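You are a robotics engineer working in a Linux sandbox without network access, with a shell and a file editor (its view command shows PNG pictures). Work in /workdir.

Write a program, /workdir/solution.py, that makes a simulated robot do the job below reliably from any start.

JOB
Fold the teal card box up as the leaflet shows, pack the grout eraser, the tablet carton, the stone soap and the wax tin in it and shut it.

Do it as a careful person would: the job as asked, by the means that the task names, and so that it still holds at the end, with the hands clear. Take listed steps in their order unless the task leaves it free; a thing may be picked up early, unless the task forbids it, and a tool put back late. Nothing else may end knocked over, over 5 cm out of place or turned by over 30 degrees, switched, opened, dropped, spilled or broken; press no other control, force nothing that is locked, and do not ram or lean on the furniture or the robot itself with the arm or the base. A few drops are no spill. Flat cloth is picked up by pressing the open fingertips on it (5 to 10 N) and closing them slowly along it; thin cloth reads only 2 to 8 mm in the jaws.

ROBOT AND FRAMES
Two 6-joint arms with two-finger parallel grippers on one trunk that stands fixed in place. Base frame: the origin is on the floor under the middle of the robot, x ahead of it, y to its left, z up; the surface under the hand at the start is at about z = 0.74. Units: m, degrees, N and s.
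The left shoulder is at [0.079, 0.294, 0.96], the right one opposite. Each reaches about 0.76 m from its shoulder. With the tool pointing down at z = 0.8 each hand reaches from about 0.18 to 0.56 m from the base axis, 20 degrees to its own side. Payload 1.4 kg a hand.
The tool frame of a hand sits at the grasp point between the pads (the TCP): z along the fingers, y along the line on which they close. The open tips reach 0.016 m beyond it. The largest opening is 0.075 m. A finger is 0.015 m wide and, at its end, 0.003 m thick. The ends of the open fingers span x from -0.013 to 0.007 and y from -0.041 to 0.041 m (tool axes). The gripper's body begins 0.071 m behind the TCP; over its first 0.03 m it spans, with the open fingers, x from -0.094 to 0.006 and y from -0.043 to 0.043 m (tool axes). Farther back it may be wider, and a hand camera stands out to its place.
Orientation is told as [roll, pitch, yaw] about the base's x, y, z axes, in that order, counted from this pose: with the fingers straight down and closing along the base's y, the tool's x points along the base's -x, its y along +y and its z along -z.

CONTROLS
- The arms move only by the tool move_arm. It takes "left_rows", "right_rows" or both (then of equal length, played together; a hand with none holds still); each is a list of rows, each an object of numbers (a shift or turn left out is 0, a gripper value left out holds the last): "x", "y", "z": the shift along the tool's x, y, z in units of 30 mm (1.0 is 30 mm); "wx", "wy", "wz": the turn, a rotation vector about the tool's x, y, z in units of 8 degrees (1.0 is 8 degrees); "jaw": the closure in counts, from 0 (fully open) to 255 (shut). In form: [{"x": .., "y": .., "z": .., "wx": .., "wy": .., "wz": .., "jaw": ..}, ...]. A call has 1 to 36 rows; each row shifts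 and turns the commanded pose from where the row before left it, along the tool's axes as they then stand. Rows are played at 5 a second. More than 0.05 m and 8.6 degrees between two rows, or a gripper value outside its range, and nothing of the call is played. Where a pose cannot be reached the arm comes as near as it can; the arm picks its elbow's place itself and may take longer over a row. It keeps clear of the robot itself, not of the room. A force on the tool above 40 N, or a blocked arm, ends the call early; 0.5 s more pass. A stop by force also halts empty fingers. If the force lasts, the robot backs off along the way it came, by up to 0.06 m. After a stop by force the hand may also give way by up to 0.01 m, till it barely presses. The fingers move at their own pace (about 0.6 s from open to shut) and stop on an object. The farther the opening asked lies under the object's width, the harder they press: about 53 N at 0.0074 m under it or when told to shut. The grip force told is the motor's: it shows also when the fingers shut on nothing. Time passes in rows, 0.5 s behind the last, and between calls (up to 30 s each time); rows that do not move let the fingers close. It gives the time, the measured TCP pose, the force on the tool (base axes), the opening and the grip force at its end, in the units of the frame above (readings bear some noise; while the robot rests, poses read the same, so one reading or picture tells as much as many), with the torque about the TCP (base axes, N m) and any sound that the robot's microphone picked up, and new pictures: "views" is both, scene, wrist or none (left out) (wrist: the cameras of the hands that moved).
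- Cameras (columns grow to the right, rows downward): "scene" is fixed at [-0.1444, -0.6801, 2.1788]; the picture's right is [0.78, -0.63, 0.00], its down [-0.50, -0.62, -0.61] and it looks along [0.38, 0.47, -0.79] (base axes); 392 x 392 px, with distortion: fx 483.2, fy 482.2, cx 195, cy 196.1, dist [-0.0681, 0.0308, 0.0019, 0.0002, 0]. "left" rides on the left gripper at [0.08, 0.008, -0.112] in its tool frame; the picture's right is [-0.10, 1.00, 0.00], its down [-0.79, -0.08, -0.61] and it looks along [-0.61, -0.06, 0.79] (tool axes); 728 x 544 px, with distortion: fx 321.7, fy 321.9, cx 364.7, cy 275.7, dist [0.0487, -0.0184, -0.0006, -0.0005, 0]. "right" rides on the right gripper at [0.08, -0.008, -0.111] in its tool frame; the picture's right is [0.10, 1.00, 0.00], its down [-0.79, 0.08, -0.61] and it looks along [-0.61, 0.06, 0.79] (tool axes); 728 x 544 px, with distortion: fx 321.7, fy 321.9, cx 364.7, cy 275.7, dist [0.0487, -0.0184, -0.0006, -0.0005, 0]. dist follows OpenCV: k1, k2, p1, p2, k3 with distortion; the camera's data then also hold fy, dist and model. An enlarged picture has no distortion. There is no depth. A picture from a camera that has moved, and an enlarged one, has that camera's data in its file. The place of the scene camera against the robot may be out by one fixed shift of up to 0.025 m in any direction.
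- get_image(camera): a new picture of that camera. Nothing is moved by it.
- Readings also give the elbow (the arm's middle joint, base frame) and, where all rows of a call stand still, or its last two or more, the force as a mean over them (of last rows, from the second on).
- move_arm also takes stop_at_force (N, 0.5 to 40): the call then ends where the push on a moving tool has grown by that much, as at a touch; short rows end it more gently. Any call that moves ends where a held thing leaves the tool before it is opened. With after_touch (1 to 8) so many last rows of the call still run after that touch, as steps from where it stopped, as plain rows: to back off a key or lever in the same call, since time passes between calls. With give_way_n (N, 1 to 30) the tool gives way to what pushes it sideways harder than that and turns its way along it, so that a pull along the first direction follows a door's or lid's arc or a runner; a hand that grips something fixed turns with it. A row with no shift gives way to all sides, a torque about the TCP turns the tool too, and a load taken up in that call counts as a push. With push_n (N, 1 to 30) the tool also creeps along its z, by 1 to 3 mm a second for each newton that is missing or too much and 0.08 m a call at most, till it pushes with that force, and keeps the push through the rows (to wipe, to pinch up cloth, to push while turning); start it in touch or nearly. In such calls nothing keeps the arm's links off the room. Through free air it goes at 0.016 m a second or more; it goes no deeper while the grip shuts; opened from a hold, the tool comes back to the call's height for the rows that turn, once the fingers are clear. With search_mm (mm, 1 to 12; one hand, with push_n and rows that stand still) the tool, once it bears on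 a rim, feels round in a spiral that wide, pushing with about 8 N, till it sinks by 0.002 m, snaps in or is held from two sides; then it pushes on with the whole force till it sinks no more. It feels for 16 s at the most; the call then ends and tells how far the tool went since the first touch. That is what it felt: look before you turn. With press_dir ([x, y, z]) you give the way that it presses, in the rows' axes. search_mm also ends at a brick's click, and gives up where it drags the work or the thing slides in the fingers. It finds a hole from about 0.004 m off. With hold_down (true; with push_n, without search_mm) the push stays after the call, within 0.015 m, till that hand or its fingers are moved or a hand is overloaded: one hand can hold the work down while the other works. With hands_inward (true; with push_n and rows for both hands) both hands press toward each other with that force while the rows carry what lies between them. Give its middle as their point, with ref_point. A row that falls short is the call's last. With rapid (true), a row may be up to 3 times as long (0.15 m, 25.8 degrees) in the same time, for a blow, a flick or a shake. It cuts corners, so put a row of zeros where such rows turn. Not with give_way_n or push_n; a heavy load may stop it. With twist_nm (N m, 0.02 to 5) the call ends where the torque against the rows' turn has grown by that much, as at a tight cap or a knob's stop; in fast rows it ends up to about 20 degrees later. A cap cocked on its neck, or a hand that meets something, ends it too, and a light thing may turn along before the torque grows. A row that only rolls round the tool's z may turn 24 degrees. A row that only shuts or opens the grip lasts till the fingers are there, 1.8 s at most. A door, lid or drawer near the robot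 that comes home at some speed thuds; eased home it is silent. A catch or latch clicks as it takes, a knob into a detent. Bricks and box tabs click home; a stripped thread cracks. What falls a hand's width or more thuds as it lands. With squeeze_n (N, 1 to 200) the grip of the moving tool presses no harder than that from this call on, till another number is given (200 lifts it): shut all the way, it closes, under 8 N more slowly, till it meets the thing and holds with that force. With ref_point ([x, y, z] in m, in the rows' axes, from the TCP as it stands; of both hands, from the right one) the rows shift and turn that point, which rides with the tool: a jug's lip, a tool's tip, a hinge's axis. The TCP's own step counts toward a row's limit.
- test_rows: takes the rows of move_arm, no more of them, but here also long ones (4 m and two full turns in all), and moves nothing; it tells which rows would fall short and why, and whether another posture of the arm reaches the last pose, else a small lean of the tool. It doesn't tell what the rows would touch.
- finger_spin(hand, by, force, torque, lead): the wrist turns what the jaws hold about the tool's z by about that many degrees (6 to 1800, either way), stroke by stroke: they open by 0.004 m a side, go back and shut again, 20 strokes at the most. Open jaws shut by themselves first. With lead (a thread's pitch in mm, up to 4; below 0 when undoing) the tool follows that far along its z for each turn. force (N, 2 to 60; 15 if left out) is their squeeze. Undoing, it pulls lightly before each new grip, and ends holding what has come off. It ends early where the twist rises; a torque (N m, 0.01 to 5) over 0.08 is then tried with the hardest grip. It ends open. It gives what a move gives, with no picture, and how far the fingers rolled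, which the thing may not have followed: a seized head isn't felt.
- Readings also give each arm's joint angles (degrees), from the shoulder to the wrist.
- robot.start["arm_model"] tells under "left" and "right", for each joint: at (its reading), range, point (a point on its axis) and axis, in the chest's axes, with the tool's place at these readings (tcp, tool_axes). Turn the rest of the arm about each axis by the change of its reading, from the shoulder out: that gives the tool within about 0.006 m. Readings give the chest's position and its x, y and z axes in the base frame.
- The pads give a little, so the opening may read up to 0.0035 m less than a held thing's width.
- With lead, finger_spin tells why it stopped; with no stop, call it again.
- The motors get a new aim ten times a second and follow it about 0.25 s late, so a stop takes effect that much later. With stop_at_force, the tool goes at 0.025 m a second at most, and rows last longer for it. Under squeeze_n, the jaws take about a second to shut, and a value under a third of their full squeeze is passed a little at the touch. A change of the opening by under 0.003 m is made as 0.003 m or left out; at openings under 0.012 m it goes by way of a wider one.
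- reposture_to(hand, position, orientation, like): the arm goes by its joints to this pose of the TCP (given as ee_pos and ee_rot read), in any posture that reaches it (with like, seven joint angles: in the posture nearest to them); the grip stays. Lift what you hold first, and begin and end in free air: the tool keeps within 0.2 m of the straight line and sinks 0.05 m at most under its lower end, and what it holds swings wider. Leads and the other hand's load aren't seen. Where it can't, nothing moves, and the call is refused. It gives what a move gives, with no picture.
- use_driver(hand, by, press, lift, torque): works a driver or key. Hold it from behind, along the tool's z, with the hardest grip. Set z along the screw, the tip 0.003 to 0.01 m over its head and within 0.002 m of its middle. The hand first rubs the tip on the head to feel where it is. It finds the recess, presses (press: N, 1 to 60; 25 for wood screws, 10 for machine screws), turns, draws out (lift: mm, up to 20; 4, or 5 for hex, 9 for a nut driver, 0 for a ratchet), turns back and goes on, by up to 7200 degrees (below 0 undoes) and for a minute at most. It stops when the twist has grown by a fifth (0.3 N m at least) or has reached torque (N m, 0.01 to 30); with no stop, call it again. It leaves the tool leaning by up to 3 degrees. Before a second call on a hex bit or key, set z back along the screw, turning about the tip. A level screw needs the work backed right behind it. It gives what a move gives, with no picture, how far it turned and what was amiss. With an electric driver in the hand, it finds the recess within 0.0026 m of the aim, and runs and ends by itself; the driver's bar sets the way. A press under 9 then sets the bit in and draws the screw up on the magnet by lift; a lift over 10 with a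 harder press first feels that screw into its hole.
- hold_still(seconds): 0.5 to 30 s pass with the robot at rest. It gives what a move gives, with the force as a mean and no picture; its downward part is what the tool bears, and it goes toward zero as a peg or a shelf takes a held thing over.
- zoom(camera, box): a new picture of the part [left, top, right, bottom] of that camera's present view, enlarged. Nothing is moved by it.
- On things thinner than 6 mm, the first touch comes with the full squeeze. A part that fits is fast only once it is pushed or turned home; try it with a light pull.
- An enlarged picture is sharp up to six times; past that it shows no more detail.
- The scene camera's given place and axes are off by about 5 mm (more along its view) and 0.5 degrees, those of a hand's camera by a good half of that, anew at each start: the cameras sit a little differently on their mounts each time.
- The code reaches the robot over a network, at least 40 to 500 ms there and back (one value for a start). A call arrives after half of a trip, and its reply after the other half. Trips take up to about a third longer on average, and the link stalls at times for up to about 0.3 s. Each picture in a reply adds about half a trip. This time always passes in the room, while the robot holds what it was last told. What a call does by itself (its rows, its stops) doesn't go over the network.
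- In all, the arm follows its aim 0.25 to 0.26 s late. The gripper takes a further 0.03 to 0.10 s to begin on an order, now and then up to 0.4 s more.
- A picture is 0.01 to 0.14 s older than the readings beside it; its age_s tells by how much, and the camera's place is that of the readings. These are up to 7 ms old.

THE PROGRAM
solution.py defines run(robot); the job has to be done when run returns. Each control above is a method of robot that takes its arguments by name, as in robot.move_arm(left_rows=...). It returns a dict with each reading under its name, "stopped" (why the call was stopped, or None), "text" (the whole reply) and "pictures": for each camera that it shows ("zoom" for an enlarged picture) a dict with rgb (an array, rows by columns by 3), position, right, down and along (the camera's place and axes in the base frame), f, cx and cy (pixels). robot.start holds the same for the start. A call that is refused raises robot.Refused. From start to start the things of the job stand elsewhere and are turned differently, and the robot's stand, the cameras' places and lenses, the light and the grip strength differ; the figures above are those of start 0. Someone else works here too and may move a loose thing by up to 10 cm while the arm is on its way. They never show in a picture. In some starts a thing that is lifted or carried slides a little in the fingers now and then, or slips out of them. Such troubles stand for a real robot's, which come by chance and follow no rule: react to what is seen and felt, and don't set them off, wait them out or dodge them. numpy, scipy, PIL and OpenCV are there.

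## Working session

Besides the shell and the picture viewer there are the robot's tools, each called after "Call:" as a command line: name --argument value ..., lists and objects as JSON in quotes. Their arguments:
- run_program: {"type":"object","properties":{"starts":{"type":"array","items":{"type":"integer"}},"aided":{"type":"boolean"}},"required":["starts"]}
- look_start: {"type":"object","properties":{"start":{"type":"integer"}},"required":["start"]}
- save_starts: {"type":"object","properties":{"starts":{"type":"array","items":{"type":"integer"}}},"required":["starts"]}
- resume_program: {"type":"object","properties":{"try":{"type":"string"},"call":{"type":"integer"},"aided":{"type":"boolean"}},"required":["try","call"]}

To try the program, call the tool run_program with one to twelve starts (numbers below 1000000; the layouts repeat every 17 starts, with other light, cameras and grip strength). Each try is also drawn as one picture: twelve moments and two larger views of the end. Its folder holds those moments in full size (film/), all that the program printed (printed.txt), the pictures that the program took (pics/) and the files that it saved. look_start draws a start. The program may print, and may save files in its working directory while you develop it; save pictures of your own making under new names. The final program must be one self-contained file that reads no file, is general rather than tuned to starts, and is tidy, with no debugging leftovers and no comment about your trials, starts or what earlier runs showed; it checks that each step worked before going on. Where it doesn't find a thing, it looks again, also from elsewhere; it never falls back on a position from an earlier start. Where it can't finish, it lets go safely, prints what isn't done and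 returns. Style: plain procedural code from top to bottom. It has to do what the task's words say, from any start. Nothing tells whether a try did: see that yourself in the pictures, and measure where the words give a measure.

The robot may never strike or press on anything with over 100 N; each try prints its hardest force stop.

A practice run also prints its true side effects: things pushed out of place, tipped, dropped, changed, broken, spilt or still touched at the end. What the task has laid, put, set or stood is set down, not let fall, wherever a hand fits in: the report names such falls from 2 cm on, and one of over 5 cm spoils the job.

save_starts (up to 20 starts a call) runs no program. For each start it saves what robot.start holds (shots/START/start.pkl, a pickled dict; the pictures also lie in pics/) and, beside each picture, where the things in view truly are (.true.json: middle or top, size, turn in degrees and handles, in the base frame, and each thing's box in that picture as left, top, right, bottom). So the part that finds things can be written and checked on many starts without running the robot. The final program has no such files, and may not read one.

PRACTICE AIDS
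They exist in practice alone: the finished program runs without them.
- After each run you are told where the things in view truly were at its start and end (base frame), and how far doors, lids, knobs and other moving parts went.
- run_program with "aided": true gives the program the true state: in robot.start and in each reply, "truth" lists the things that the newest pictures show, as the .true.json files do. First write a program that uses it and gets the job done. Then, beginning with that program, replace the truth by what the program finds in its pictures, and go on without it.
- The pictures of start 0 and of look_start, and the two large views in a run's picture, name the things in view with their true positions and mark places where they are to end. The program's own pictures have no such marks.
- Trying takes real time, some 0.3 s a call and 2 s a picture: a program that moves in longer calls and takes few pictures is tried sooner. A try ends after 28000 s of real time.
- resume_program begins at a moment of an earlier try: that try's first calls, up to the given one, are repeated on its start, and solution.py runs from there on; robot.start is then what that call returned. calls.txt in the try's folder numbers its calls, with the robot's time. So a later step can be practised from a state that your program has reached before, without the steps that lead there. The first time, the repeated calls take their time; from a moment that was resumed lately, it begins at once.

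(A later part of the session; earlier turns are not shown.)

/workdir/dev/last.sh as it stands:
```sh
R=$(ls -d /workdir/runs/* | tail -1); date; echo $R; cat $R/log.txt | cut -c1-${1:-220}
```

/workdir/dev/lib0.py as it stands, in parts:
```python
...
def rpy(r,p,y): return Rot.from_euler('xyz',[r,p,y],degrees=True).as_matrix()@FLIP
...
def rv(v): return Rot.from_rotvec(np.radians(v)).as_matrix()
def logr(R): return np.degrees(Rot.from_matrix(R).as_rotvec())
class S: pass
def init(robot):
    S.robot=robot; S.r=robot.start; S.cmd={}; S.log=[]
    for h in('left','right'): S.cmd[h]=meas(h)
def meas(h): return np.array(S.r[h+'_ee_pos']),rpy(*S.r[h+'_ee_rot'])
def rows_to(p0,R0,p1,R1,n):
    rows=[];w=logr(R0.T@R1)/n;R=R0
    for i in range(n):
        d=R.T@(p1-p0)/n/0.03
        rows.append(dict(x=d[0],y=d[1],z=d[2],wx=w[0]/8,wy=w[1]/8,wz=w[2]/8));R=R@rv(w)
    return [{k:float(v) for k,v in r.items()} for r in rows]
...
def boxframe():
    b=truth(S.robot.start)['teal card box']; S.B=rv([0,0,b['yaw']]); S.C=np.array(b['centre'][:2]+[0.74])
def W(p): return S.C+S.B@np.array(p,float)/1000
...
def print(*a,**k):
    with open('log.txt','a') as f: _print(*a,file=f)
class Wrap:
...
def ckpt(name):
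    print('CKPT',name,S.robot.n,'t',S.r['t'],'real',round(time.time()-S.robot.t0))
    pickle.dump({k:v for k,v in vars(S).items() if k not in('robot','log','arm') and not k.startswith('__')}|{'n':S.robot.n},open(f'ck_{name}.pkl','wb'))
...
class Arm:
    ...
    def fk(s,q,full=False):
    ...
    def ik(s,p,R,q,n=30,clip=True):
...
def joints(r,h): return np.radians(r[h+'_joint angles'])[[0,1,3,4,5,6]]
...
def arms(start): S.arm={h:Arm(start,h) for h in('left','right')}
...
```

Call:
resume_program --try "runs/014_start6" --call 6 --aided true

```text
start 6: the program ran to its end; ended at 52 s after 24 calls; force stops 0; side effects: box is still touched; picture: runs/015_start6/film.png
truly, at the start (base frame, m): teal card box middle [0.367, -0.004, 0.741], turned -111.0 degrees; grout eraser middle [0.466, -0.254, 0.753], turned -9.0 degrees; teal card box inside top [0.369, -0.005, 0.743], turned -111.0 degrees; tablet carton middle [0.553, -0.34, 0.753], turned -9.0 degrees; stone soap middle [0.565, -0.269, 0.753], turned -9.0 degrees; wax tin middle [0.455, -0.325, 0.753], turned -99.0 degrees; teal card box wall top middle [0.26, 0.038, 0.741], turned to -0.0 degrees (shut 90.0, open 0.0); teal card box front wall middle [0.284, 0.028, 0.741], turned to -0.0 degrees (shut 90.0, open 0.0); teal card box inner wall middle [0.237, 0.047, 0.741], turned to 0.0 degrees (shut 90.0, open 0.0); teal card box right front ear middle [0.242, -0.072, 0.741], turned to -0.0 degrees (shut 90.0, open 0.0); teal card box left front ear middle [0.322, 0.131, 0.741], turned to -0.0 degrees (shut 90.0, open 0.0); teal card box right side middle [0.328, -0.106, 0.741], turned to 0.0 degrees (shut 90.0, open 0.0); teal card box left side middle [0.407, 0.097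, 0.741], turned to 0.0 degrees (shut 90.0, open 0.0); teal card box back wall middle [0.451, -0.037, 0.741], turned to -0.0 degrees (shut 90.0, open 0.0); grey goods tray middle [0.51, -0.297, 0.746], turned -99.0 degrees; teal card box right back ear middle [0.41, -0.138, 0.741], turned to 0.0 degrees (shut 90.0, open 0.0)
truly, at the end (base frame, m): teal card box middle [0.364, -0.011, 0.741], turned -111.0 degrees; grout eraser middle [0.466, -0.254, 0.753], turned -9.0 degrees; teal card box inside top [0.365, -0.011, 0.743], turned -111.0 degrees; tablet carton middle [0.553, -0.34, 0.753], turned -9.0 degrees; stone soap middle [0.565, -0.269, 0.753], turned -9.0 degrees; wax tin middle [0.455, -0.325, 0.753], turned -99.0 degrees; teal card box right side middle [0.325, -0.113, 0.742], turned to 1.9 degrees (shut 90.0, open 0.0); teal card box right back ear middle [0.408, -0.144, 0.742], turned to 0.4 degrees (shut 90.0, open 0.0); teal card box right front ear middle [0.239, -0.08, 0.742], turned to 0.3 degrees (shut 90.0, open 0.0); teal card box back wall middle [0.447, -0.043, 0.741], turned to 0.1 degrees (shut 90.0, open 0.0); teal card box left side middle [0.403, 0.091, 0.742], turned to 0.3 degrees (shut 90.0, open 0.0); teal card box front wall middle [0.28, 0.021, 0.742], turned to 0.1 degrees (shut 90.0, open 0.0); teal card box left front ear middle [0.317, 0.124, 0.742], turned to 0.2 degrees (shut 90.0, open 0.0); teal card box wall top middle [0.256, 0.03, 0.742], turned to -0.0 degrees (shut 90.0, open 0.0); teal card box left back ear middle [0.485, 0.059, 0.742], turned to 0.1 degrees (shut 90.0, open 0.0); teal card box inner wall middle [0.232, 0.039, 0.742], turned to -0.0 degrees (shut 90.0, open 0.0)
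truly, parts that move: teal card box wall top turns from 90 (shut) to 0 (open) degrees: -0 at the start, -0 to -0 on the way, -0 at the end; teal card box front wall turns from 90 (shut) to 0 (open) degrees: -0 at the start, -0 to 0.1 on the way, 0.1 at the end; teal card box inner wall turns from 90 (shut) to 0 (open) degrees: 0 at the start, 0 to 0 on the way, -0 at the end; teal card box right front ear turns from 90 (shut) to 0 (open) degrees: -0 at the start, -0 to 0.3 on the way, 0.3 at the end; teal card box left front ear turns from 90 (shut) to 0 (open) degrees: -0 at the start, -0 to 0.2 on the way, 0.2 at the end; teal card box right side turns from 90 (shut) to 0 (open) degrees: 0 at the start, 0 to 1.9 on the way, 1.9 at the end; teal card box left side turns from 90 (shut) to 0 (open) degrees: 0 at the start, 0 to 0.3 on the way, 0.3 at the end; teal card box back wall turns from 90 (shut) to 0 (open) degrees: -0 at the start, -0 to 0.1 on the way, 0.1 at the end
```

```bash
cd /workdir && sh dev/last.sh
```

```text
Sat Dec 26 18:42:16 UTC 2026
/workdir/runs/015_start6
first [1.2, 0.9, 2.0] 68 0.0468
r cmd [80  0  3] at [91.4 -0.6  3. ] rot [-0.6 -1.6  0. ] F [ 3.3  0.2 18.5] M [0.07 0.37 0.04] w 0.0465 0.0  [0.367, -0.006, 0.741] -111.0 0 
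z [0.3, -3.3, 17.1] 31 0.0463
z [-0.2, -2.6, 19.0] 31 0.0463
after hold [-0.9, -2.3, 17.2] 31 0.0463
r cmd [80  0  3] at [91.2 -1.2  2.3] rot [-0.7 -1.8  0.1] F [ 2.9  1.3 24.6] M [ 0.09  0.45 -0.05] w 0.0463 0.1  [0.367, -0.006, 0.741] -111.0 0 
z [0.4, -2.8, 24.4] 47 0.0463
z [-0.5, -3.0, 25.3] 47 0.0463
after hold [-0.3, -2.4, 24.7] 47 0.0463
r cmd [80  0  3] at [94.6 -3.7 -1.6] rot [-1.3 -2.6  0.1] F [ 1.8  2.3 30.9] M [ 0.16  0.63 -0.03] w 0.0463 0.0  [0.367, -0.006, 0.741] -111.0 0 
z [1.0, -1.9, 30.6] 59 0.0463
z [0.7, -1.7, 30.1] 60 0.0463
after hold [1.8, -2.1, 30.7] 60 0.0463
r cmd [80  0  3] at [90.9 -1.   3.3] rot [-0.8 -1.9  0.1] F [ 3.2  0.5 19.6] M [ 0.06  0.42 -0.03] w 0.0463 0.0  [0.367, -0.006, 0.741] -111.0 0 
jaw [0.2, -1.8, 17.8] 34 0.0304
after jaw [0.4, -2.6, 17.7] 34 0.0304
r cmd [100   0  30] at [104.   -1.9  22.9] rot [-0.1 -1.5 -0.1] F [-1.6  0.5 -0.6] M [ 0.03  0.02 -0.02] w 0.072 0.0  [0.366, -0.002, 0.741] -111.0 0 
r cmd [129   0   1] at [128.4   0.5   2.2] rot [0.5 0.3 0.2] F [ 1.1 -0.4  1.4] M [-0.01 -0.03 -0.01] w 0.072 0.0  [0.366, -0.002, 0.741] -111.0 0 
r cmd [128.4   0.5   0.7] at [130.   -1.6  -1.4] rot [-0.3  0.9  0.4] F [ 3.1 -0.8 13.6] M [0.05 0.5  0.  ] w 0.0718 0.0  [0.366, -0.002, 0.741] -111.0 0 
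CKPT down 29 t 46.4 real 77
A [57.2736 -2.0803  3.6732]
UNREACH [57.2736 -2.0803  3.6732] 0.009669806101064023
UNREACH [57.2736 -2.0803  3.6732] 0.04819884867857038
UNREACH [57.2736 -2.0803  3.6732] 0.14437918583863835
UNREACH [57.2736 -2.0803  3.6732] 0.11409370505796684
r cmd [57.3 -2.1  3.7] at [53.1 -2.6 -7.3] rot [ 0.4 16.7 -0.8] F [-0.5  0.4 13.6] M [-0.01  0.17 -0.01] w 0.0302 0.0  [0.364, -0.009, 0.741] -111.0 0 rs:1.9
CKPT b 31 t 51.1 real 90
```

```bash
cd /workdir && cat >> dev/lib0.py <<'E'
HULL=np.array([[4,0,16],[-7,0,16],[7,66,-60],[7,-66,-60],[-97,66,-60],[-97,-66,-60],[105,20,-115],[105,-20,-115],[90,20,-100],[90,-20,-100],[-75,30,-200],[-75,-30,-200],[0,41,16],[0,-41,16]])/1000
def goq(h,q1,jaw=None,**kw):
    a=S.arm[h]; p0,R0=S.cmd[h]; q0,_=a.ik(p0,R0,joints(S.r,h))
    for n in range(1,100):
        P=[(p0,R0)]+[a.fk(q0+(q1-q0)*(i+1)/n) for i in range(n)]
        if all(np.linalg.norm(P[i+1][0]-P[i][0])<0.09 and np.linalg.norm(logr(P[i][1].T@P[i+1][1]))<16 for i in range(n)): break
    rows=sum([rows_to(*P[i],*P[i+1],1) for i in range(n)],[])
    if jaw is not None: rows[0]['jaw']=jaw
    rows+=[{'x':0.}]
    S.r=S.robot.move_arm(**{h+'_rows':rows},rapid=True,**kw); S.cmd[h]=P[-1]
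    if S.r['stopped']: S.cmd[h]=meas(h); print(S.r['stopped'])
    print(h,n,'t',S.r['t'],'qerr',np.round(np.degrees(joints(S.r,h)-q1),1))
E
cat > dev/e13.py <<'E'
def run(robot):
    init(Wrap(robot)); boxframe(); arms(robot.start); rng=np.random.default_rng(1); out=[]
    for h,o,sg in [('left','right',1),('right','left',-1)]:
        q,_=S.arm[o].ik(np.array([0.25,-sg*0.45,1.0]),rpy(0,0,-sg*30),joints(S.r,o)); goq(o,q)
        a=S.arm[h]; k=0
        while k<14:
            R=rv([*rng.uniform(-45,45,2),0])@rpy(0,0,rng.uniform(-120,120))
            tgt=W([rng.uniform(-60,60),rng.uniform(-100,150),0]); al=R@[-0.61,0,0.79]
            if al[2]>-0.55: continue
            cam=tgt-al*rng.uniform(0.2,0.4); p=cam-R@[0.08,0,-0.112]
            q0=joints(S.r,h); q,e=a.ik(p,R,q0,60)
            if e>1e-4 or (q<a.lim[:,0]+0.1).any() or (q>a.lim[:,1]-0.1).any(): continue
            ok=True
            for s in np.linspace(0,1,12)[1:]:
                pp,RR=a.fk(q0+(q-q0)*s); H=pp+HULL@RR.T
                ok&=H[:,2].min()>0.79 and H[:,0].max()<0.58 and H[:,0].min()>0.17
            if not ok: continue
            goq(h,q,jaw=[0,255][k%2],views='wrist'); k+=1
            out.append((h,{k:v for k,v in S.r.items() if k!='text'},S.cmd[h]))
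    pickle.dump((robot.start,out),open('cal.pkl','wb')); ckpt('end')
E
cat dev/lib0.py dev/e13.py > solution.py
```

```text
(no output)
```

Call:
run_program --starts '[2,6,8]' --aided true

```text
start 2: the program ran to its end; ended at 57 s after 30 calls; force stops 0; side effects: none; picture: runs/016_start2/film.png
truly, at the start (base frame, m): teal card box middle [0.368, 0.155, 0.741], turned -112.0 degrees; grout eraser middle [0.494, -0.237, 0.753], turned 136.0 degrees; teal card box inside top [0.369, 0.155, 0.743], turned -112.0 degrees; tablet carton middle [0.472, -0.116, 0.753], turned 136.0 degrees; stone soap middle [0.422, -0.167, 0.753], turned 136.0 degrees; wax tin middle [0.544, -0.185, 0.753], turned 46.0 degrees; teal card box right front ear middle [0.242, 0.088, 0.741], turned to -0.0 degrees (shut 90.0, open 0.0); grey goods tray middle [0.483, -0.176, 0.746], turned 46.0 degrees; teal card box right side middle [0.328, 0.054, 0.741], turned to 0.0 degrees (shut 90.0, open 0.0); teal card box front wall middle [0.285, 0.188, 0.741], turned to -0.0 degrees (shut 90.0, open 0.0); teal card box wall top middle [0.261, 0.198, 0.741], turned to -0.0 degrees (shut 90.0, open 0.0); teal card box right back ear middle [0.41, 0.022, 0.741], turned to 0.0 degrees (shut 90.0, open 0.0); teal card box inner wall middle [0.237, 0.207, 0.741], turned to -0.0 degrees (shut 90.0, open 0.0); teal card box right lid wing middle [0.495, -0.001, 0.741], turned to 0.0 degrees (shut 90.0, open 0.0); teal card box back wall middle [0.451, 0.123, 0.741], turned to -0.0 degrees (shut 90.0, open 0.0); teal card box left front ear middle [0.323, 0.291, 0.741], turned to -0.0 degrees (shut 90.0, open 0.0)
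truly, at the end (base frame, m): teal card box middle [0.368, 0.155, 0.741], turned -112.0 degrees; teal card box inside top [0.369, 0.155, 0.743], turned -112.0 degrees; tablet carton middle [0.472, -0.116, 0.753], turned 136.0 degrees; stone soap middle [0.422, -0.167, 0.753], turned 136.0 degrees; wax tin middle [0.544, -0.185, 0.753], turned 46.0 degrees; teal card box right side middle [0.328, 0.054, 0.741], turned to 0.0 degrees (shut 90.0, open 0.0); teal card box right back ear middle [0.41, 0.022, 0.741], turned to 0.0 degrees (shut 90.0, open 0.0); teal card box right front ear middle [0.242, 0.088, 0.741], turned to -0.0 degrees (shut 90.0, open 0.0); teal card box back wall middle [0.451, 0.123, 0.741], turned to -0.0 degrees (shut 90.0, open 0.0); teal card box right lid wing middle [0.495, -0.001, 0.741], turned to 0.0 degrees (shut 90.0, open 0.0); teal card box front wall middle [0.285, 0.188, 0.741], turned to -0.0 degrees (shut 90.0, open 0.0); teal card box lid middle [0.529, 0.092, 0.741], turned to -0.0 degrees (shut 90.0, open 0.0); teal card box wall top middle [0.261, 0.198, 0.741], turned to -0.0 degrees (shut 90.0, open 0.0); teal card box inner wall middle [0.237, 0.207, 0.741], turned to -0.0 degrees (shut 90.0, open 0.0); teal card box left side middle [0.408, 0.257, 0.741], turned to 0.0 degrees (shut 90.0, open 0.0); teal card box left back ear middle [0.49, 0.224, 0.741], turned to 0.0 degrees (shut 90.0, open 0.0)
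truly, parts that move: teal card box right front ear turns from 90 (shut) to 0 (open) degrees: -0 at the start, -0 to -0 on the way, -0 at the end; teal card box right side turns from 90 (shut) to 0 (open) degrees: 0 at the start, 0 to 0 on the way, 0 at the end; teal card box front wall turns from 90 (shut) to 0 (open) degrees: -0 at the start, -0 to -0 on the way, -0 at the end; teal card box wall top turns from 90 (shut) to 0 (open) degrees: -0 at the start, -0 to -0 on the way, -0 at the end; teal card box right back ear turns from 90 (shut) to 0 (open) degrees: 0 at the start, 0 to 0 on the way, 0 at the end; teal card box inner wall turns from 90 (shut) to 0 (open) degrees: -0 at the start, -0 to -0 on the way, -0 at the end; teal card box right lid wing turns from 90 (shut) to 0 (open) degrees: 0 at the start, 0 to 0 on the way, 0 at the end; teal card box back wall turns from 90 (shut) to 0 (open) degrees: -0 at the start, -0 to -0 on the way, -0 at the end

start 6: the program ran to its end; ended at 67 s after 30 calls; force stops 0; side effects: none; picture: runs/016_start6/film.png
truly, at the start (base frame, m): teal card box middle [0.367, -0.004, 0.741], turned -111.0 degrees; grout eraser middle [0.466, -0.254, 0.753], turned -9.0 degrees; teal card box inside top [0.369, -0.005, 0.743], turned -111.0 degrees; tablet carton middle [0.553, -0.34, 0.753], turned -9.0 degrees; stone soap middle [0.565, -0.269, 0.753], turned -9.0 degrees; wax tin middle [0.455, -0.325, 0.753], turned -99.0 degrees; teal card box wall top middle [0.26, 0.038, 0.741], turned to -0.0 degrees (shut 90.0, open 0.0); teal card box front wall middle [0.284, 0.028, 0.741], turned to -0.0 degrees (shut 90.0, open 0.0); teal card box inner wall middle [0.237, 0.047, 0.741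], turned to 0.0 degrees (shut 90.0, open 0.0); teal card box right front ear middle [0.242, -0.072, 0.741], turned to -0.0 degrees (shut 90.0, open 0.0); teal card box left front ear middle [0.322, 0.131, 0.741], turned to -0.0 degrees (shut 90.0, open 0.0); teal card box right side middle [0.328, -0.106, 0.741], turned to 0.0 degrees (shut 90.0, open 0.0); teal card box left side middle [0.407, 0.097, 0.741], turned to 0.0 degrees (shut 90.0, open 0.0); teal card box back wall middle [0.451, -0.037, 0.741], turned to -0.0 degrees (shut 90.0, open 0.0); grey goods tray middle [0.51, -0.297, 0.746], turned -99.0 degrees; teal card box right back ear middle [0.41, -0.138, 0.741], turned to 0.0 degrees (shut 90.0, open 0.0)
truly, at the end (base frame, m): teal card box middle [0.367, -0.004, 0.741], turned -111.0 degrees; grout eraser middle [0.466, -0.254, 0.753], turned -9.0 degrees; teal card box inside top [0.369, -0.005, 0.743], turned -111.0 degrees; tablet carton middle [0.553, -0.34, 0.753], turned -9.0 degrees; stone soap middle [0.565, -0.269, 0.753], turned -9.0 degrees; wax tin middle [0.455, -0.325, 0.753], turned -99.0 degrees; teal card box front wall middle [0.284, 0.028, 0.741], turned to -0.0 degrees (shut 90.0, open 0.0); teal card box wall top middle [0.26, 0.038, 0.741], turned to -0.0 degrees (shut 90.0, open 0.0); teal card box inner wall middle [0.237, 0.047, 0.741], turned to 0.0 degrees (shut 90.0, open 0.0); teal card box right front ear middle [0.242, -0.072, 0.741], turned to -0.0 degrees (shut 90.0, open 0.0); teal card box right side middle [0.328, -0.106, 0.741], turned to 0.0 degrees (shut 90.0, open 0.0); teal card box left front ear middle [0.322, 0.131, 0.741], turned to -0.0 degrees (shut 90.0, open 0.0); teal card box left side middle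 [0.407, 0.097, 0.741], turned to 0.0 degrees (shut 90.0, open 0.0); teal card box back wall middle [0.451, -0.037, 0.741], turned to -0.0 degrees (shut 90.0, open 0.0); teal card box right back ear middle [0.41, -0.138, 0.741], turned to 0.0 degrees (shut 90.0, open 0.0); teal card box left back ear middle [0.49, 0.065, 0.741], turned to 0.0 degrees (shut 90.0, open 0.0)
truly, parts that move: teal card box wall top turns from 90 (shut) to 0 (open) degrees: -0 at the start, -0 to -0 on the way, -0 at the end; teal card box front wall turns from 90 (shut) to 0 (open) degrees: -0 at the start, -0 to -0 on the way, -0 at the end; teal card box inner wall turns from 90 (shut) to 0 (open) degrees: 0 at the start, 0 to 0 on the way, 0 at the end; teal card box right front ear turns from 90 (shut) to 0 (open) degrees: -0 at the start, -0 to -0 on the way, -0 at the end; teal card box left front ear turns from 90 (shut) to 0 (open) degrees: -0 at the start, -0 to -0 on the way, -0 at the end; teal card box right side turns from 90 (shut) to 0 (open) degrees: 0 at the start, 0 to 0 on the way, 0 at the end; teal card box left side turns from 90 (shut) to 0 (open) degrees: 0 at the start, 0 to 0 on the way, 0 at the end; teal card box back wall turns from 90 (shut) to 0 (open) degrees: -0 at the start, -0 to -0 on the way, -0 at the end

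start 8: the program ran to its end; ended at 57 s after 30 calls; force stops 0; side effects: none; picture: runs/016_start8/film.png
truly, at the start (base frame, m): teal card box middle [0.413, 0.131, 0.741], turned 2.0 degrees; grout eraser middle [0.466, -0.206, 0.753], turned -40.0 degrees; teal card box inside top [0.413, 0.133, 0.743], turned 2.0 degrees; tablet carton middle [0.497, -0.325, 0.753], turned -40.0 degrees; stone soap middle [0.543, -0.27, 0.753], turned -40.0 degrees; wax tin middle [0.42, -0.261, 0.753], turned -130.0 degrees; teal card box left front ear middle [0.307, 0.036, 0.741], turned to -0.0 degrees (shut 90.0, open 0.0); teal card box left side middle [0.304, 0.128, 0.741], turned to 0.0 degrees (shut 90.0, open 0.0); teal card box front wall middle [0.416, 0.042, 0.741], turned to -0.0 degrees (shut 90.0, open 0.0); teal card box wall top middle [0.416, 0.016, 0.741], turned to -0.0 degrees (shut 90.0, open 0.0); teal card box inner wall middle [0.417, -0.01, 0.741], turned to 0.0 degrees (shut 90.0, open 0.0); grey goods tray middle [0.481, -0.266, 0.746], turned -130.0 degrees; teal card box left back ear middle [0.301, 0.216, 0.741], turned to 0.0 degrees (shut 90.0, open 0.0); teal card box back wall middle [0.41, 0.22, 0.741], turned to -0.0 degrees (shut 90.0, open 0.0); teal card box right front ear middle [0.525, 0.042, 0.741], turned to -0.0 degrees (shut 90.0, open 0.0); teal card box left lid wing middle [0.309, 0.304, 0.741], turned to 0.0 degrees (shut 90.0, open 0.0)
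truly, at the end (base frame, m): teal card box middle [0.413, 0.131, 0.741], turned 2.0 degrees; grout eraser middle [0.466, -0.206, 0.753], turned -40.0 degrees; teal card box inside top [0.413, 0.133, 0.743], turned 2.0 degrees; tablet carton middle [0.497, -0.325, 0.753], turned -40.0 degrees; stone soap middle [0.543, -0.27, 0.753], turned -40.0 degrees; wax tin middle [0.42, -0.261, 0.753], turned -130.0 degrees; teal card box inner wall middle [0.417, -0.01, 0.741], turned to 0.0 degrees (shut 90.0, open 0.0); teal card box wall top middle [0.416, 0.016, 0.741], turned to -0.0 degrees (shut 90.0, open 0.0); teal card box left front ear middle [0.307, 0.036, 0.741], turned to -0.0 degrees (shut 90.0, open 0.0); teal card box front wall middle [0.416, 0.042, 0.741], turned to -0.0 degrees (shut 90.0, open 0.0); teal card box right front ear middle [0.525, 0.042, 0.741], turned to -0.0 degrees (shut 90.0, open 0.0); grey goods tray middle [0.481, -0.266, 0.746], turned -130.0 degrees; teal card box left side middle [0.304, 0.128, 0.741], turned to 0.0 degrees (shut 90.0, open 0.0); teal card box right side middle [0.522, 0.134, 0.741], turned to 0.0 degrees (shut 90.0, open 0.0); teal card box left lid wing middle [0.309, 0.304, 0.741], turned to 0.0 degrees (shut 90.0, open 0.0); teal card box lid flap middle [0.405, 0.384, 0.741], turned to 0.0 degrees (shut 90.0, open 0.0)
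truly, parts that move: teal card box left front ear turns from 90 (shut) to 0 (open) degrees: -0 at the start, -0 to -0 on the way, -0 at the end; teal card box left side turns from 90 (shut) to 0 (open) degrees: 0 at the start, 0 to 0 on the way, 0 at the end; teal card box front wall turns from 90 (shut) to 0 (open) degrees: -0 at the start, -0 to -0 on the way, -0 at the end; teal card box wall top turns from 90 (shut) to 0 (open) degrees: -0 at the start, -0 to -0 on the way, -0 at the end; teal card box inner wall turns from 90 (shut) to 0 (open) degrees: 0 at the start, 0 to 0 on the way, 0 at the end; teal card box left back ear turns from 90 (shut) to 0 (open) degrees: 0 at the start, 0 to 0 on the way, 0 at the end; teal card box back wall turns from 90 (shut) to 0 (open) degrees: -0 at the start, -0 to -0 on the way, -0 at the end; teal card box right front ear turns from 90 (shut) to 0 (open) degrees: -0 at the start, -0 to -0 on the way, -0 at the end
```

```bash
cd /workdir && sh dev/last.sh | tail -12; for r in $(ls -d runs/* | tail -3); do ls -la --time-style=full-iso $r | cut -c30- | grep -E "solution|printed"; tail -1 $r/log.txt; done
```

```text
right 4 t 38.3 qerr [-0.2 -1.3  1.7 -0.5 -0.6 -0.5]
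right 2 t 39.6 qerr [ 0.   1.1 -1.5  0.6  0.5  0.2]
right 2 t 41.1 qerr [-0.5 -1.3  1.4 -0.4  0.5  0.2]
right 2 t 42.4 qerr [-0.2  0.9 -0.2  0.2  0.4 -0.7]
right 5 t 44.3 qerr [ 0.1  0.6 -0.   0.   0.6 -0.6]
right 6 t 46.5 qerr [-0.3 -0.7  0.8 -0.1 -0.8  0.3]
right 7 t 49.0 qerr [ 0.   1.3 -0.7  0.4 -0.2 -0.3]
right 6 t 51.1 qerr [ 0.1 -0.4  0.2 -0.2  0.3  0.5]
right 6 t 53.3 qerr [-0.4 -1.3  0.1  0.5 -0.6 -0.7]
right 4 t 55.1 qerr [ 0.3  0.7  1.1 -0.8 -0.4  0.6]
right 4 t 56.9 qerr [ 0.2 -0.6  0.9 -0.8  0.5  0.3]
CKPT end 30 t 56.9 real 160
    0 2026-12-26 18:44:34.347177065 +0000 printed.txt
 9416 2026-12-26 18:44:33.850242835 +0000 solution.py
CKPT end 30 t 56.8 real 163
    0 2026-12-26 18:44:32.739762871 +0000 printed.txt
 9416 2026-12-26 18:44:32.265901249 +0000 solution.py
CKPT end 30 t 67.2 real 183
    0 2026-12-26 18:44:36.394523583 +0000 printed.txt
 9416 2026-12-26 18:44:35.899378222 +0000 solution.py
CKPT end 30 t 56.9 real 160
```

```bash
cd /workdir; ls; ls dev runs; cat dev/lib0.py
```

```text
dev
pics
runs
shots
solution.py
start0
dev:
e1.py
e10.py
e11.py
e12.py
e13.py
e2.py
e3.py
e4.py
e5.py
e6.py
e7.py
e8.py
e9.py
geo.py
gs.py
idk.py
kin.py
last.sh
lib0.py
m.py
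mont.py
o.png
o2.png
rect.py
rs.py
scenes.png

runs:
002_start1
003_start7
004_start1
005_start1
006_start6
007_start6
008_start6
009_start6
010_start6
011_start6
012_start6
013_start6
014_start6
015_start6
016_start2
016_start6
016_start8
import numpy as np, cv2, pickle, time
from scipy.spatial.transform import Rotation as Rot
np.set_printoptions(precision=4,suppress=True,linewidth=200)
FLIP=np.diag([-1.,1,-1])
def rpy(r,p,y): return Rot.from_euler('xyz',[r,p,y],degrees=True).as_matrix()@FLIP
def to_rpy(R): return Rot.from_matrix(R@FLIP).as_euler('xyz',degrees=True)
def rv(v): return Rot.from_rotvec(np.radians(v)).as_matrix()
def logr(R): return np.degrees(Rot.from_matrix(R).as_rotvec())
class S: pass
def init(robot):
    S.robot=robot; S.r=robot.start; S.cmd={}; S.log=[]
    for h in('left','right'): S.cmd[h]=meas(h)
def meas(h): return np.array(S.r[h+'_ee_pos']),rpy(*S.r[h+'_ee_rot'])
def rows_to(p0,R0,p1,R1,n):
    rows=[];w=logr(R0.T@R1)/n;R=R0
    for i in range(n):
        d=R.T@(p1-p0)/n/0.03
        rows.append(dict(x=d[0],y=d[1],z=d[2],wx=w[0]/8,wy=w[1]/8,wz=w[2]/8));R=R@rv(w)
    return [{k:float(v) for k,v in r.items()} for r in rows]
def go(h,p,R,step=0.03,jaw=None,frm=None,**kw):
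    p=np.array(p,float);p0,R0=frm or S.cmd[h]
    n=int(max(1,np.ceil(np.linalg.norm(p-p0)/step),np.ceil(np.linalg.norm(logr(R0.T@R))/8)))
    rows=rows_to(p0,R0,p,R,n)
    if jaw is not None: rows[0]['jaw']=jaw
    S.r=S.robot.move_arm(**{h+'_rows':rows},**kw); S.cmd[h]=(p,R); S.log.append(S.r)
    m=meas(h); print(h,'err mm',(m[0]-p)*1000,'rot',logr(m[1]@R.T),'F',S.r[h+'_force'],S.r['stopped'],'t',S.r['t'])
    return S.r
def proj(c,P):
    d=np.asarray(P)-c['position']; z=d@c['along']; x=d@c['right']/z; y=d@c['down']/z
    if 'dist' in c:
        k1,k2,p1,p2,k3=c['dist']; r=x*x+y*y; s=1+k1*r+k2*r*r
        x,y=x*s+2*p1*x*y+p2*(r+2*x*x),y*s+p1*(r+2*y*y)+2*p2*x*y
    return np.stack([c['f']*x+c['cx'],c.get('fy',c['f'])*y+c['cy']],-1)
def zoom_at(P,size):
    c=S.robot.start['pictures']['scene'] if not hasattr(S,'scene') else S.scene
    q=proj(c,P); h=size/2*c['f']/((np.asarray(P)-c['position'])@c['along'])
    q=np.clip(q,h,391-h)
    return S.robot.zoom(camera='scene',box=[int(q[0]-h),int(q[1]-h),int(q[0]+h),int(q[1]+h)])
def unit(v): v=np.array(v,float); return v/np.linalg.norm(v)
def frame(z,x):
    z=unit(z); x=unit(np.array(x,float)-z*np.dot(z,x)); return np.stack([x,np.cross(z,x),z],1)
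def truth(r=None):
    T={t['name'].replace('teal card box ',''):t for t in (r or S.r)['truth']}
    return T
def angles(r=None):
    T=truth(r); b=T.get('teal card box',{})
    return f"{b.get('centre')} {b.get('yaw')} {b.get('tilt')} "+' '.join(f"{''.join(w[0] for w in n.split())}:{t['now']:.1f}" for n,t in sorted(T.items()) if 'now' in t and abs(t['now'])>0.5)
def boxframe():
    b=truth(S.robot.start)['teal card box']; S.B=rv([0,0,b['yaw']]); S.C=np.array(b['centre'][:2]+[0.74])
def W(p): return S.C+S.B@np.array(p,float)/1000
def Bx(p): return S.B.T@(p-S.C)*1000
TIP=np.array([-0.0015,0,0.016])
def tip(h): p,R=meas(h); return Bx(p+R@TIP)
def path(h,pts,step=30,jaw=None,off=TIP,quiet=False,**kw):
    """pts: list of (tip in box mm, R in box frame)"""
    p0,R0=S.cmd[h]; rows=[]
    for q,Q in pts:
        R=S.B@Q; p=W(q)-R@off
        n=int(max(1,np.ceil(np.linalg.norm(p-p0)*1000/step),np.ceil(np.linalg.norm(logr(R0.T@R))/8)))
        rows+=rows_to(p0,R0,p,R,n); p0,R0=p,R
    if jaw is not None: rows[0]['jaw']=jaw
    while rows:
        S.r=S.robot.move_arm(**{h+'_rows':rows[:36]},**kw); rows=rows[36:]
    S.cmd[h]=(p,R); m=meas(h); S.log.append((h,S.cmd[h],{k:v for k,v in S.r.items() if k not in('pictures','text')})); pickle.dump(S.log,open('moves.pkl','wb'))
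    if not quiet: print(h[0],'cmd',np.round(q,1),'at',np.round(Bx(m[0]+m[1]@off),1),'rot',np.round(logr(S.B.T@m[1]@Q.T),1),'F',np.round(S.B.T@S.r[h+'_force'],1),'M',np.round(S.B.T@S.r[h+'_moment'],2),'w',S.r[h+'_opening'],S.r[h+'_gripper_force'],S.r['stopped'] or '',angles())
_print=print
def print(*a,**k):
    with open('log.txt','a') as f: _print(*a,file=f)
class Wrap:
    def __init__(s,robot,n=0): s._r=robot; s.n=n; s.start=robot.start; s.Refused=robot.Refused; s.t0=time.time()
    def __getattr__(s,name):
        f=getattr(s._r,name)
        def g(**kw):
            s.n+=1; return f(**kw)
        return g
def ckpt(name):
    print('CKPT',name,S.robot.n,'t',S.r['t'],'real',round(time.time()-S.robot.t0))
    pickle.dump({k:v for k,v in vars(S).items() if k not in('robot','log','arm') and not k.startswith('__')}|{'n':S.robot.n},open(f'ck_{name}.pkl','wb'))
def restore(robot,f):
    d=pickle.load(open(f,'rb')); S.robot=Wrap(robot,d.pop('n')); S.log=[]
    for k,v in d.items(): setattr(S,k,v)
def look(h): S.r2=S.robot.get_image(camera=h); return S.r2
class Arm:
    def __init__(s,start,h):
        m=start['arm_model'][h]; k=[0,1,3,4,5,6]; c=np.array(start['chest position']); A=np.array(start['chest axes']).T
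        s.q0=np.radians(m['at'])[k]; s.lim=np.radians(m['range'])[k]
        s.pt=np.array(m['point'])[k]@A.T+c; s.ax=np.array(m['axis'])[k]@A.T; s.ax/=np.linalg.norm(s.ax,axis=1)[:,None]
        s.p0=A@m['tcp']+c; s.R0=Rot.from_matrix(A@np.array(m['tool_axes']).T).as_matrix()
        s.Kx=[np.array([[0,-a[2],a[1]],[a[2],0,-a[0]],[-a[1],a[0],0]]) for a in s.ax]
    def fk(s,q,full=False):
        R=np.eye(3);t=np.zeros(3);P=[];A=[]
        for i in range(6):
            P.append(R@s.pt[i]+t);A.append(R@s.ax[i]);d=q[i]-s.q0[i];K=s.Kx[i]
            Q=np.eye(3)+np.sin(d)*K+(1-np.cos(d))*K@K
            t=t+R@(s.pt[i]-Q@s.pt[i]);R=R@Q
        p=R@s.p0+t
        if full: return p,R@s.R0,np.array(P),np.array(A)
        return p,R@s.R0
    def jac(s,q,off=np.zeros(3)):
        p,R,P,A=s.fk(q,True); return np.vstack([np.cross(A,p+R@off-P).T,A.T])
    def ik(s,p,R,q,n=30,clip=True):
        q=np.array(q)
        for _ in range(n):
            p1,R1,P,A=s.fk(q,True); e=np.r_[p-p1,0.2*Rot.from_matrix(R@R1.T).as_rotvec()]
            if np.abs(e).max()<2e-5: break
            J=np.vstack([np.cross(A,p1-P).T,0.2*A.T]); d=np.linalg.solve(J.T@J+1e-5*np.eye(6),J.T@e)
            q=q+d*min(1,0.4/np.abs(d).max())
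            if clip: q=np.clip(q,s.lim[:,0],s.lim[:,1])
        return q,np.linalg.norm(e)
def joints(r,h): return np.radians(r[h+'_joint angles'])[[0,1,3,4,5,6]]
KQ=np.array([75,75,80,15,11,10.])
def arms(start): S.arm={h:Arm(start,h) for h in('left','right')}
def path(h,pts,step=30,jaw=None,off=TIP,quiet=False,still=0,**kw):
    p0,R0=S.cmd[h]; rows=[]; a=S.arm[h]; qq=joints(S.r,h)
    for q,Q,*F in pts:
        R=S.B@Q; p=W(q)-R@off
        qq,e=a.ik(p,R,qq)
        if e>1e-3: print('UNREACH',q,e)
        if F:
            tau=a.jac(qq,off)[:3].T@(S.B@np.array(F[0],float))
            if len(F)>1: tau=tau+a.jac(qq,off)[3:].T@(S.B@np.array(F[1],float))
            p,R=a.fk(qq+tau/KQ)
        n=int(max(1,np.ceil(np.linalg.norm(p-p0)*1000/step),np.ceil(np.linalg.norm(logr(R0.T@R))/8)))
        rows+=rows_to(p0,R0,p,R,n); p0,R0=p,R
    if jaw is not None: rows[0]['jaw']=jaw
    rows+=[{'x':0.}]*still
    S.cmd[h]=(p,R)
    while rows:
        S.r=S.robot.move_arm(**{h+'_rows':rows[:36]},**kw); rows=rows[36:]
        if S.r['stopped']: S.cmd[h]=meas(h); break
    m=meas(h); S.log.append((h,S.cmd[h],{k:v for k,v in S.r.items() if k not in('pictures','text')})); pickle.dump(S.log,open('moves.pkl','wb'))
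    if not quiet: print(h[0],'cmd',np.round(q,1),'at',np.round(Bx(m[0]+m[1]@off),1),'rot',np.round(logr(S.B.T@m[1]@Q.T),1),'F',np.round(S.B.T@S.r[h+'_force'],1),'M',np.round(S.B.T@S.r[h+'_moment'],2),'w',S.r[h+'_opening'],S.r[h+'_gripper_force'],S.r['stopped'] or '',angles())
HULL=np.array([[4,0,16],[-7,0,16],[7,66,-60],[7,-66,-60],[-97,66,-60],[-97,-66,-60],[105,20,-115],[105,-20,-115],[90,20,-100],[90,-20,-100],[-75,30,-200],[-75,-30,-200],[0,41,16],[0,-41,16]])/1000
def goq(h,q1,jaw=None,**kw):
    a=S.arm[h]; p0,R0=S.cmd[h]; q0,_=a.ik(p0,R0,joints(S.r,h))
    for n in range(1,100):
        P=[(p0,R0)]+[a.fk(q0+(q1-q0)*(i+1)/n) for i in range(n)]
        if all(np.linalg.norm(P[i+1][0]-P[i][0])<0.09 and np.linalg.norm(logr(P[i][1].T@P[i+1][1]))<16 for i in range(n)): break
    rows=sum([rows_to(*P[i],*P[i+1],1) for i in range(n)],[])
    if jaw is not None: rows[0]['jaw']=jaw
    rows+=[{'x':0.}]
    S.r=S.robot.move_arm(**{h+'_rows':rows},rapid=True,**kw); S.cmd[h]=P[-1]
    if S.r['stopped']: S.cmd[h]=meas(h); print(S.r['stopped'])
    print(h,n,'t',S.r['t'],'qerr',np.round(np.degrees(joints(S.r,h)-q1),1))
```

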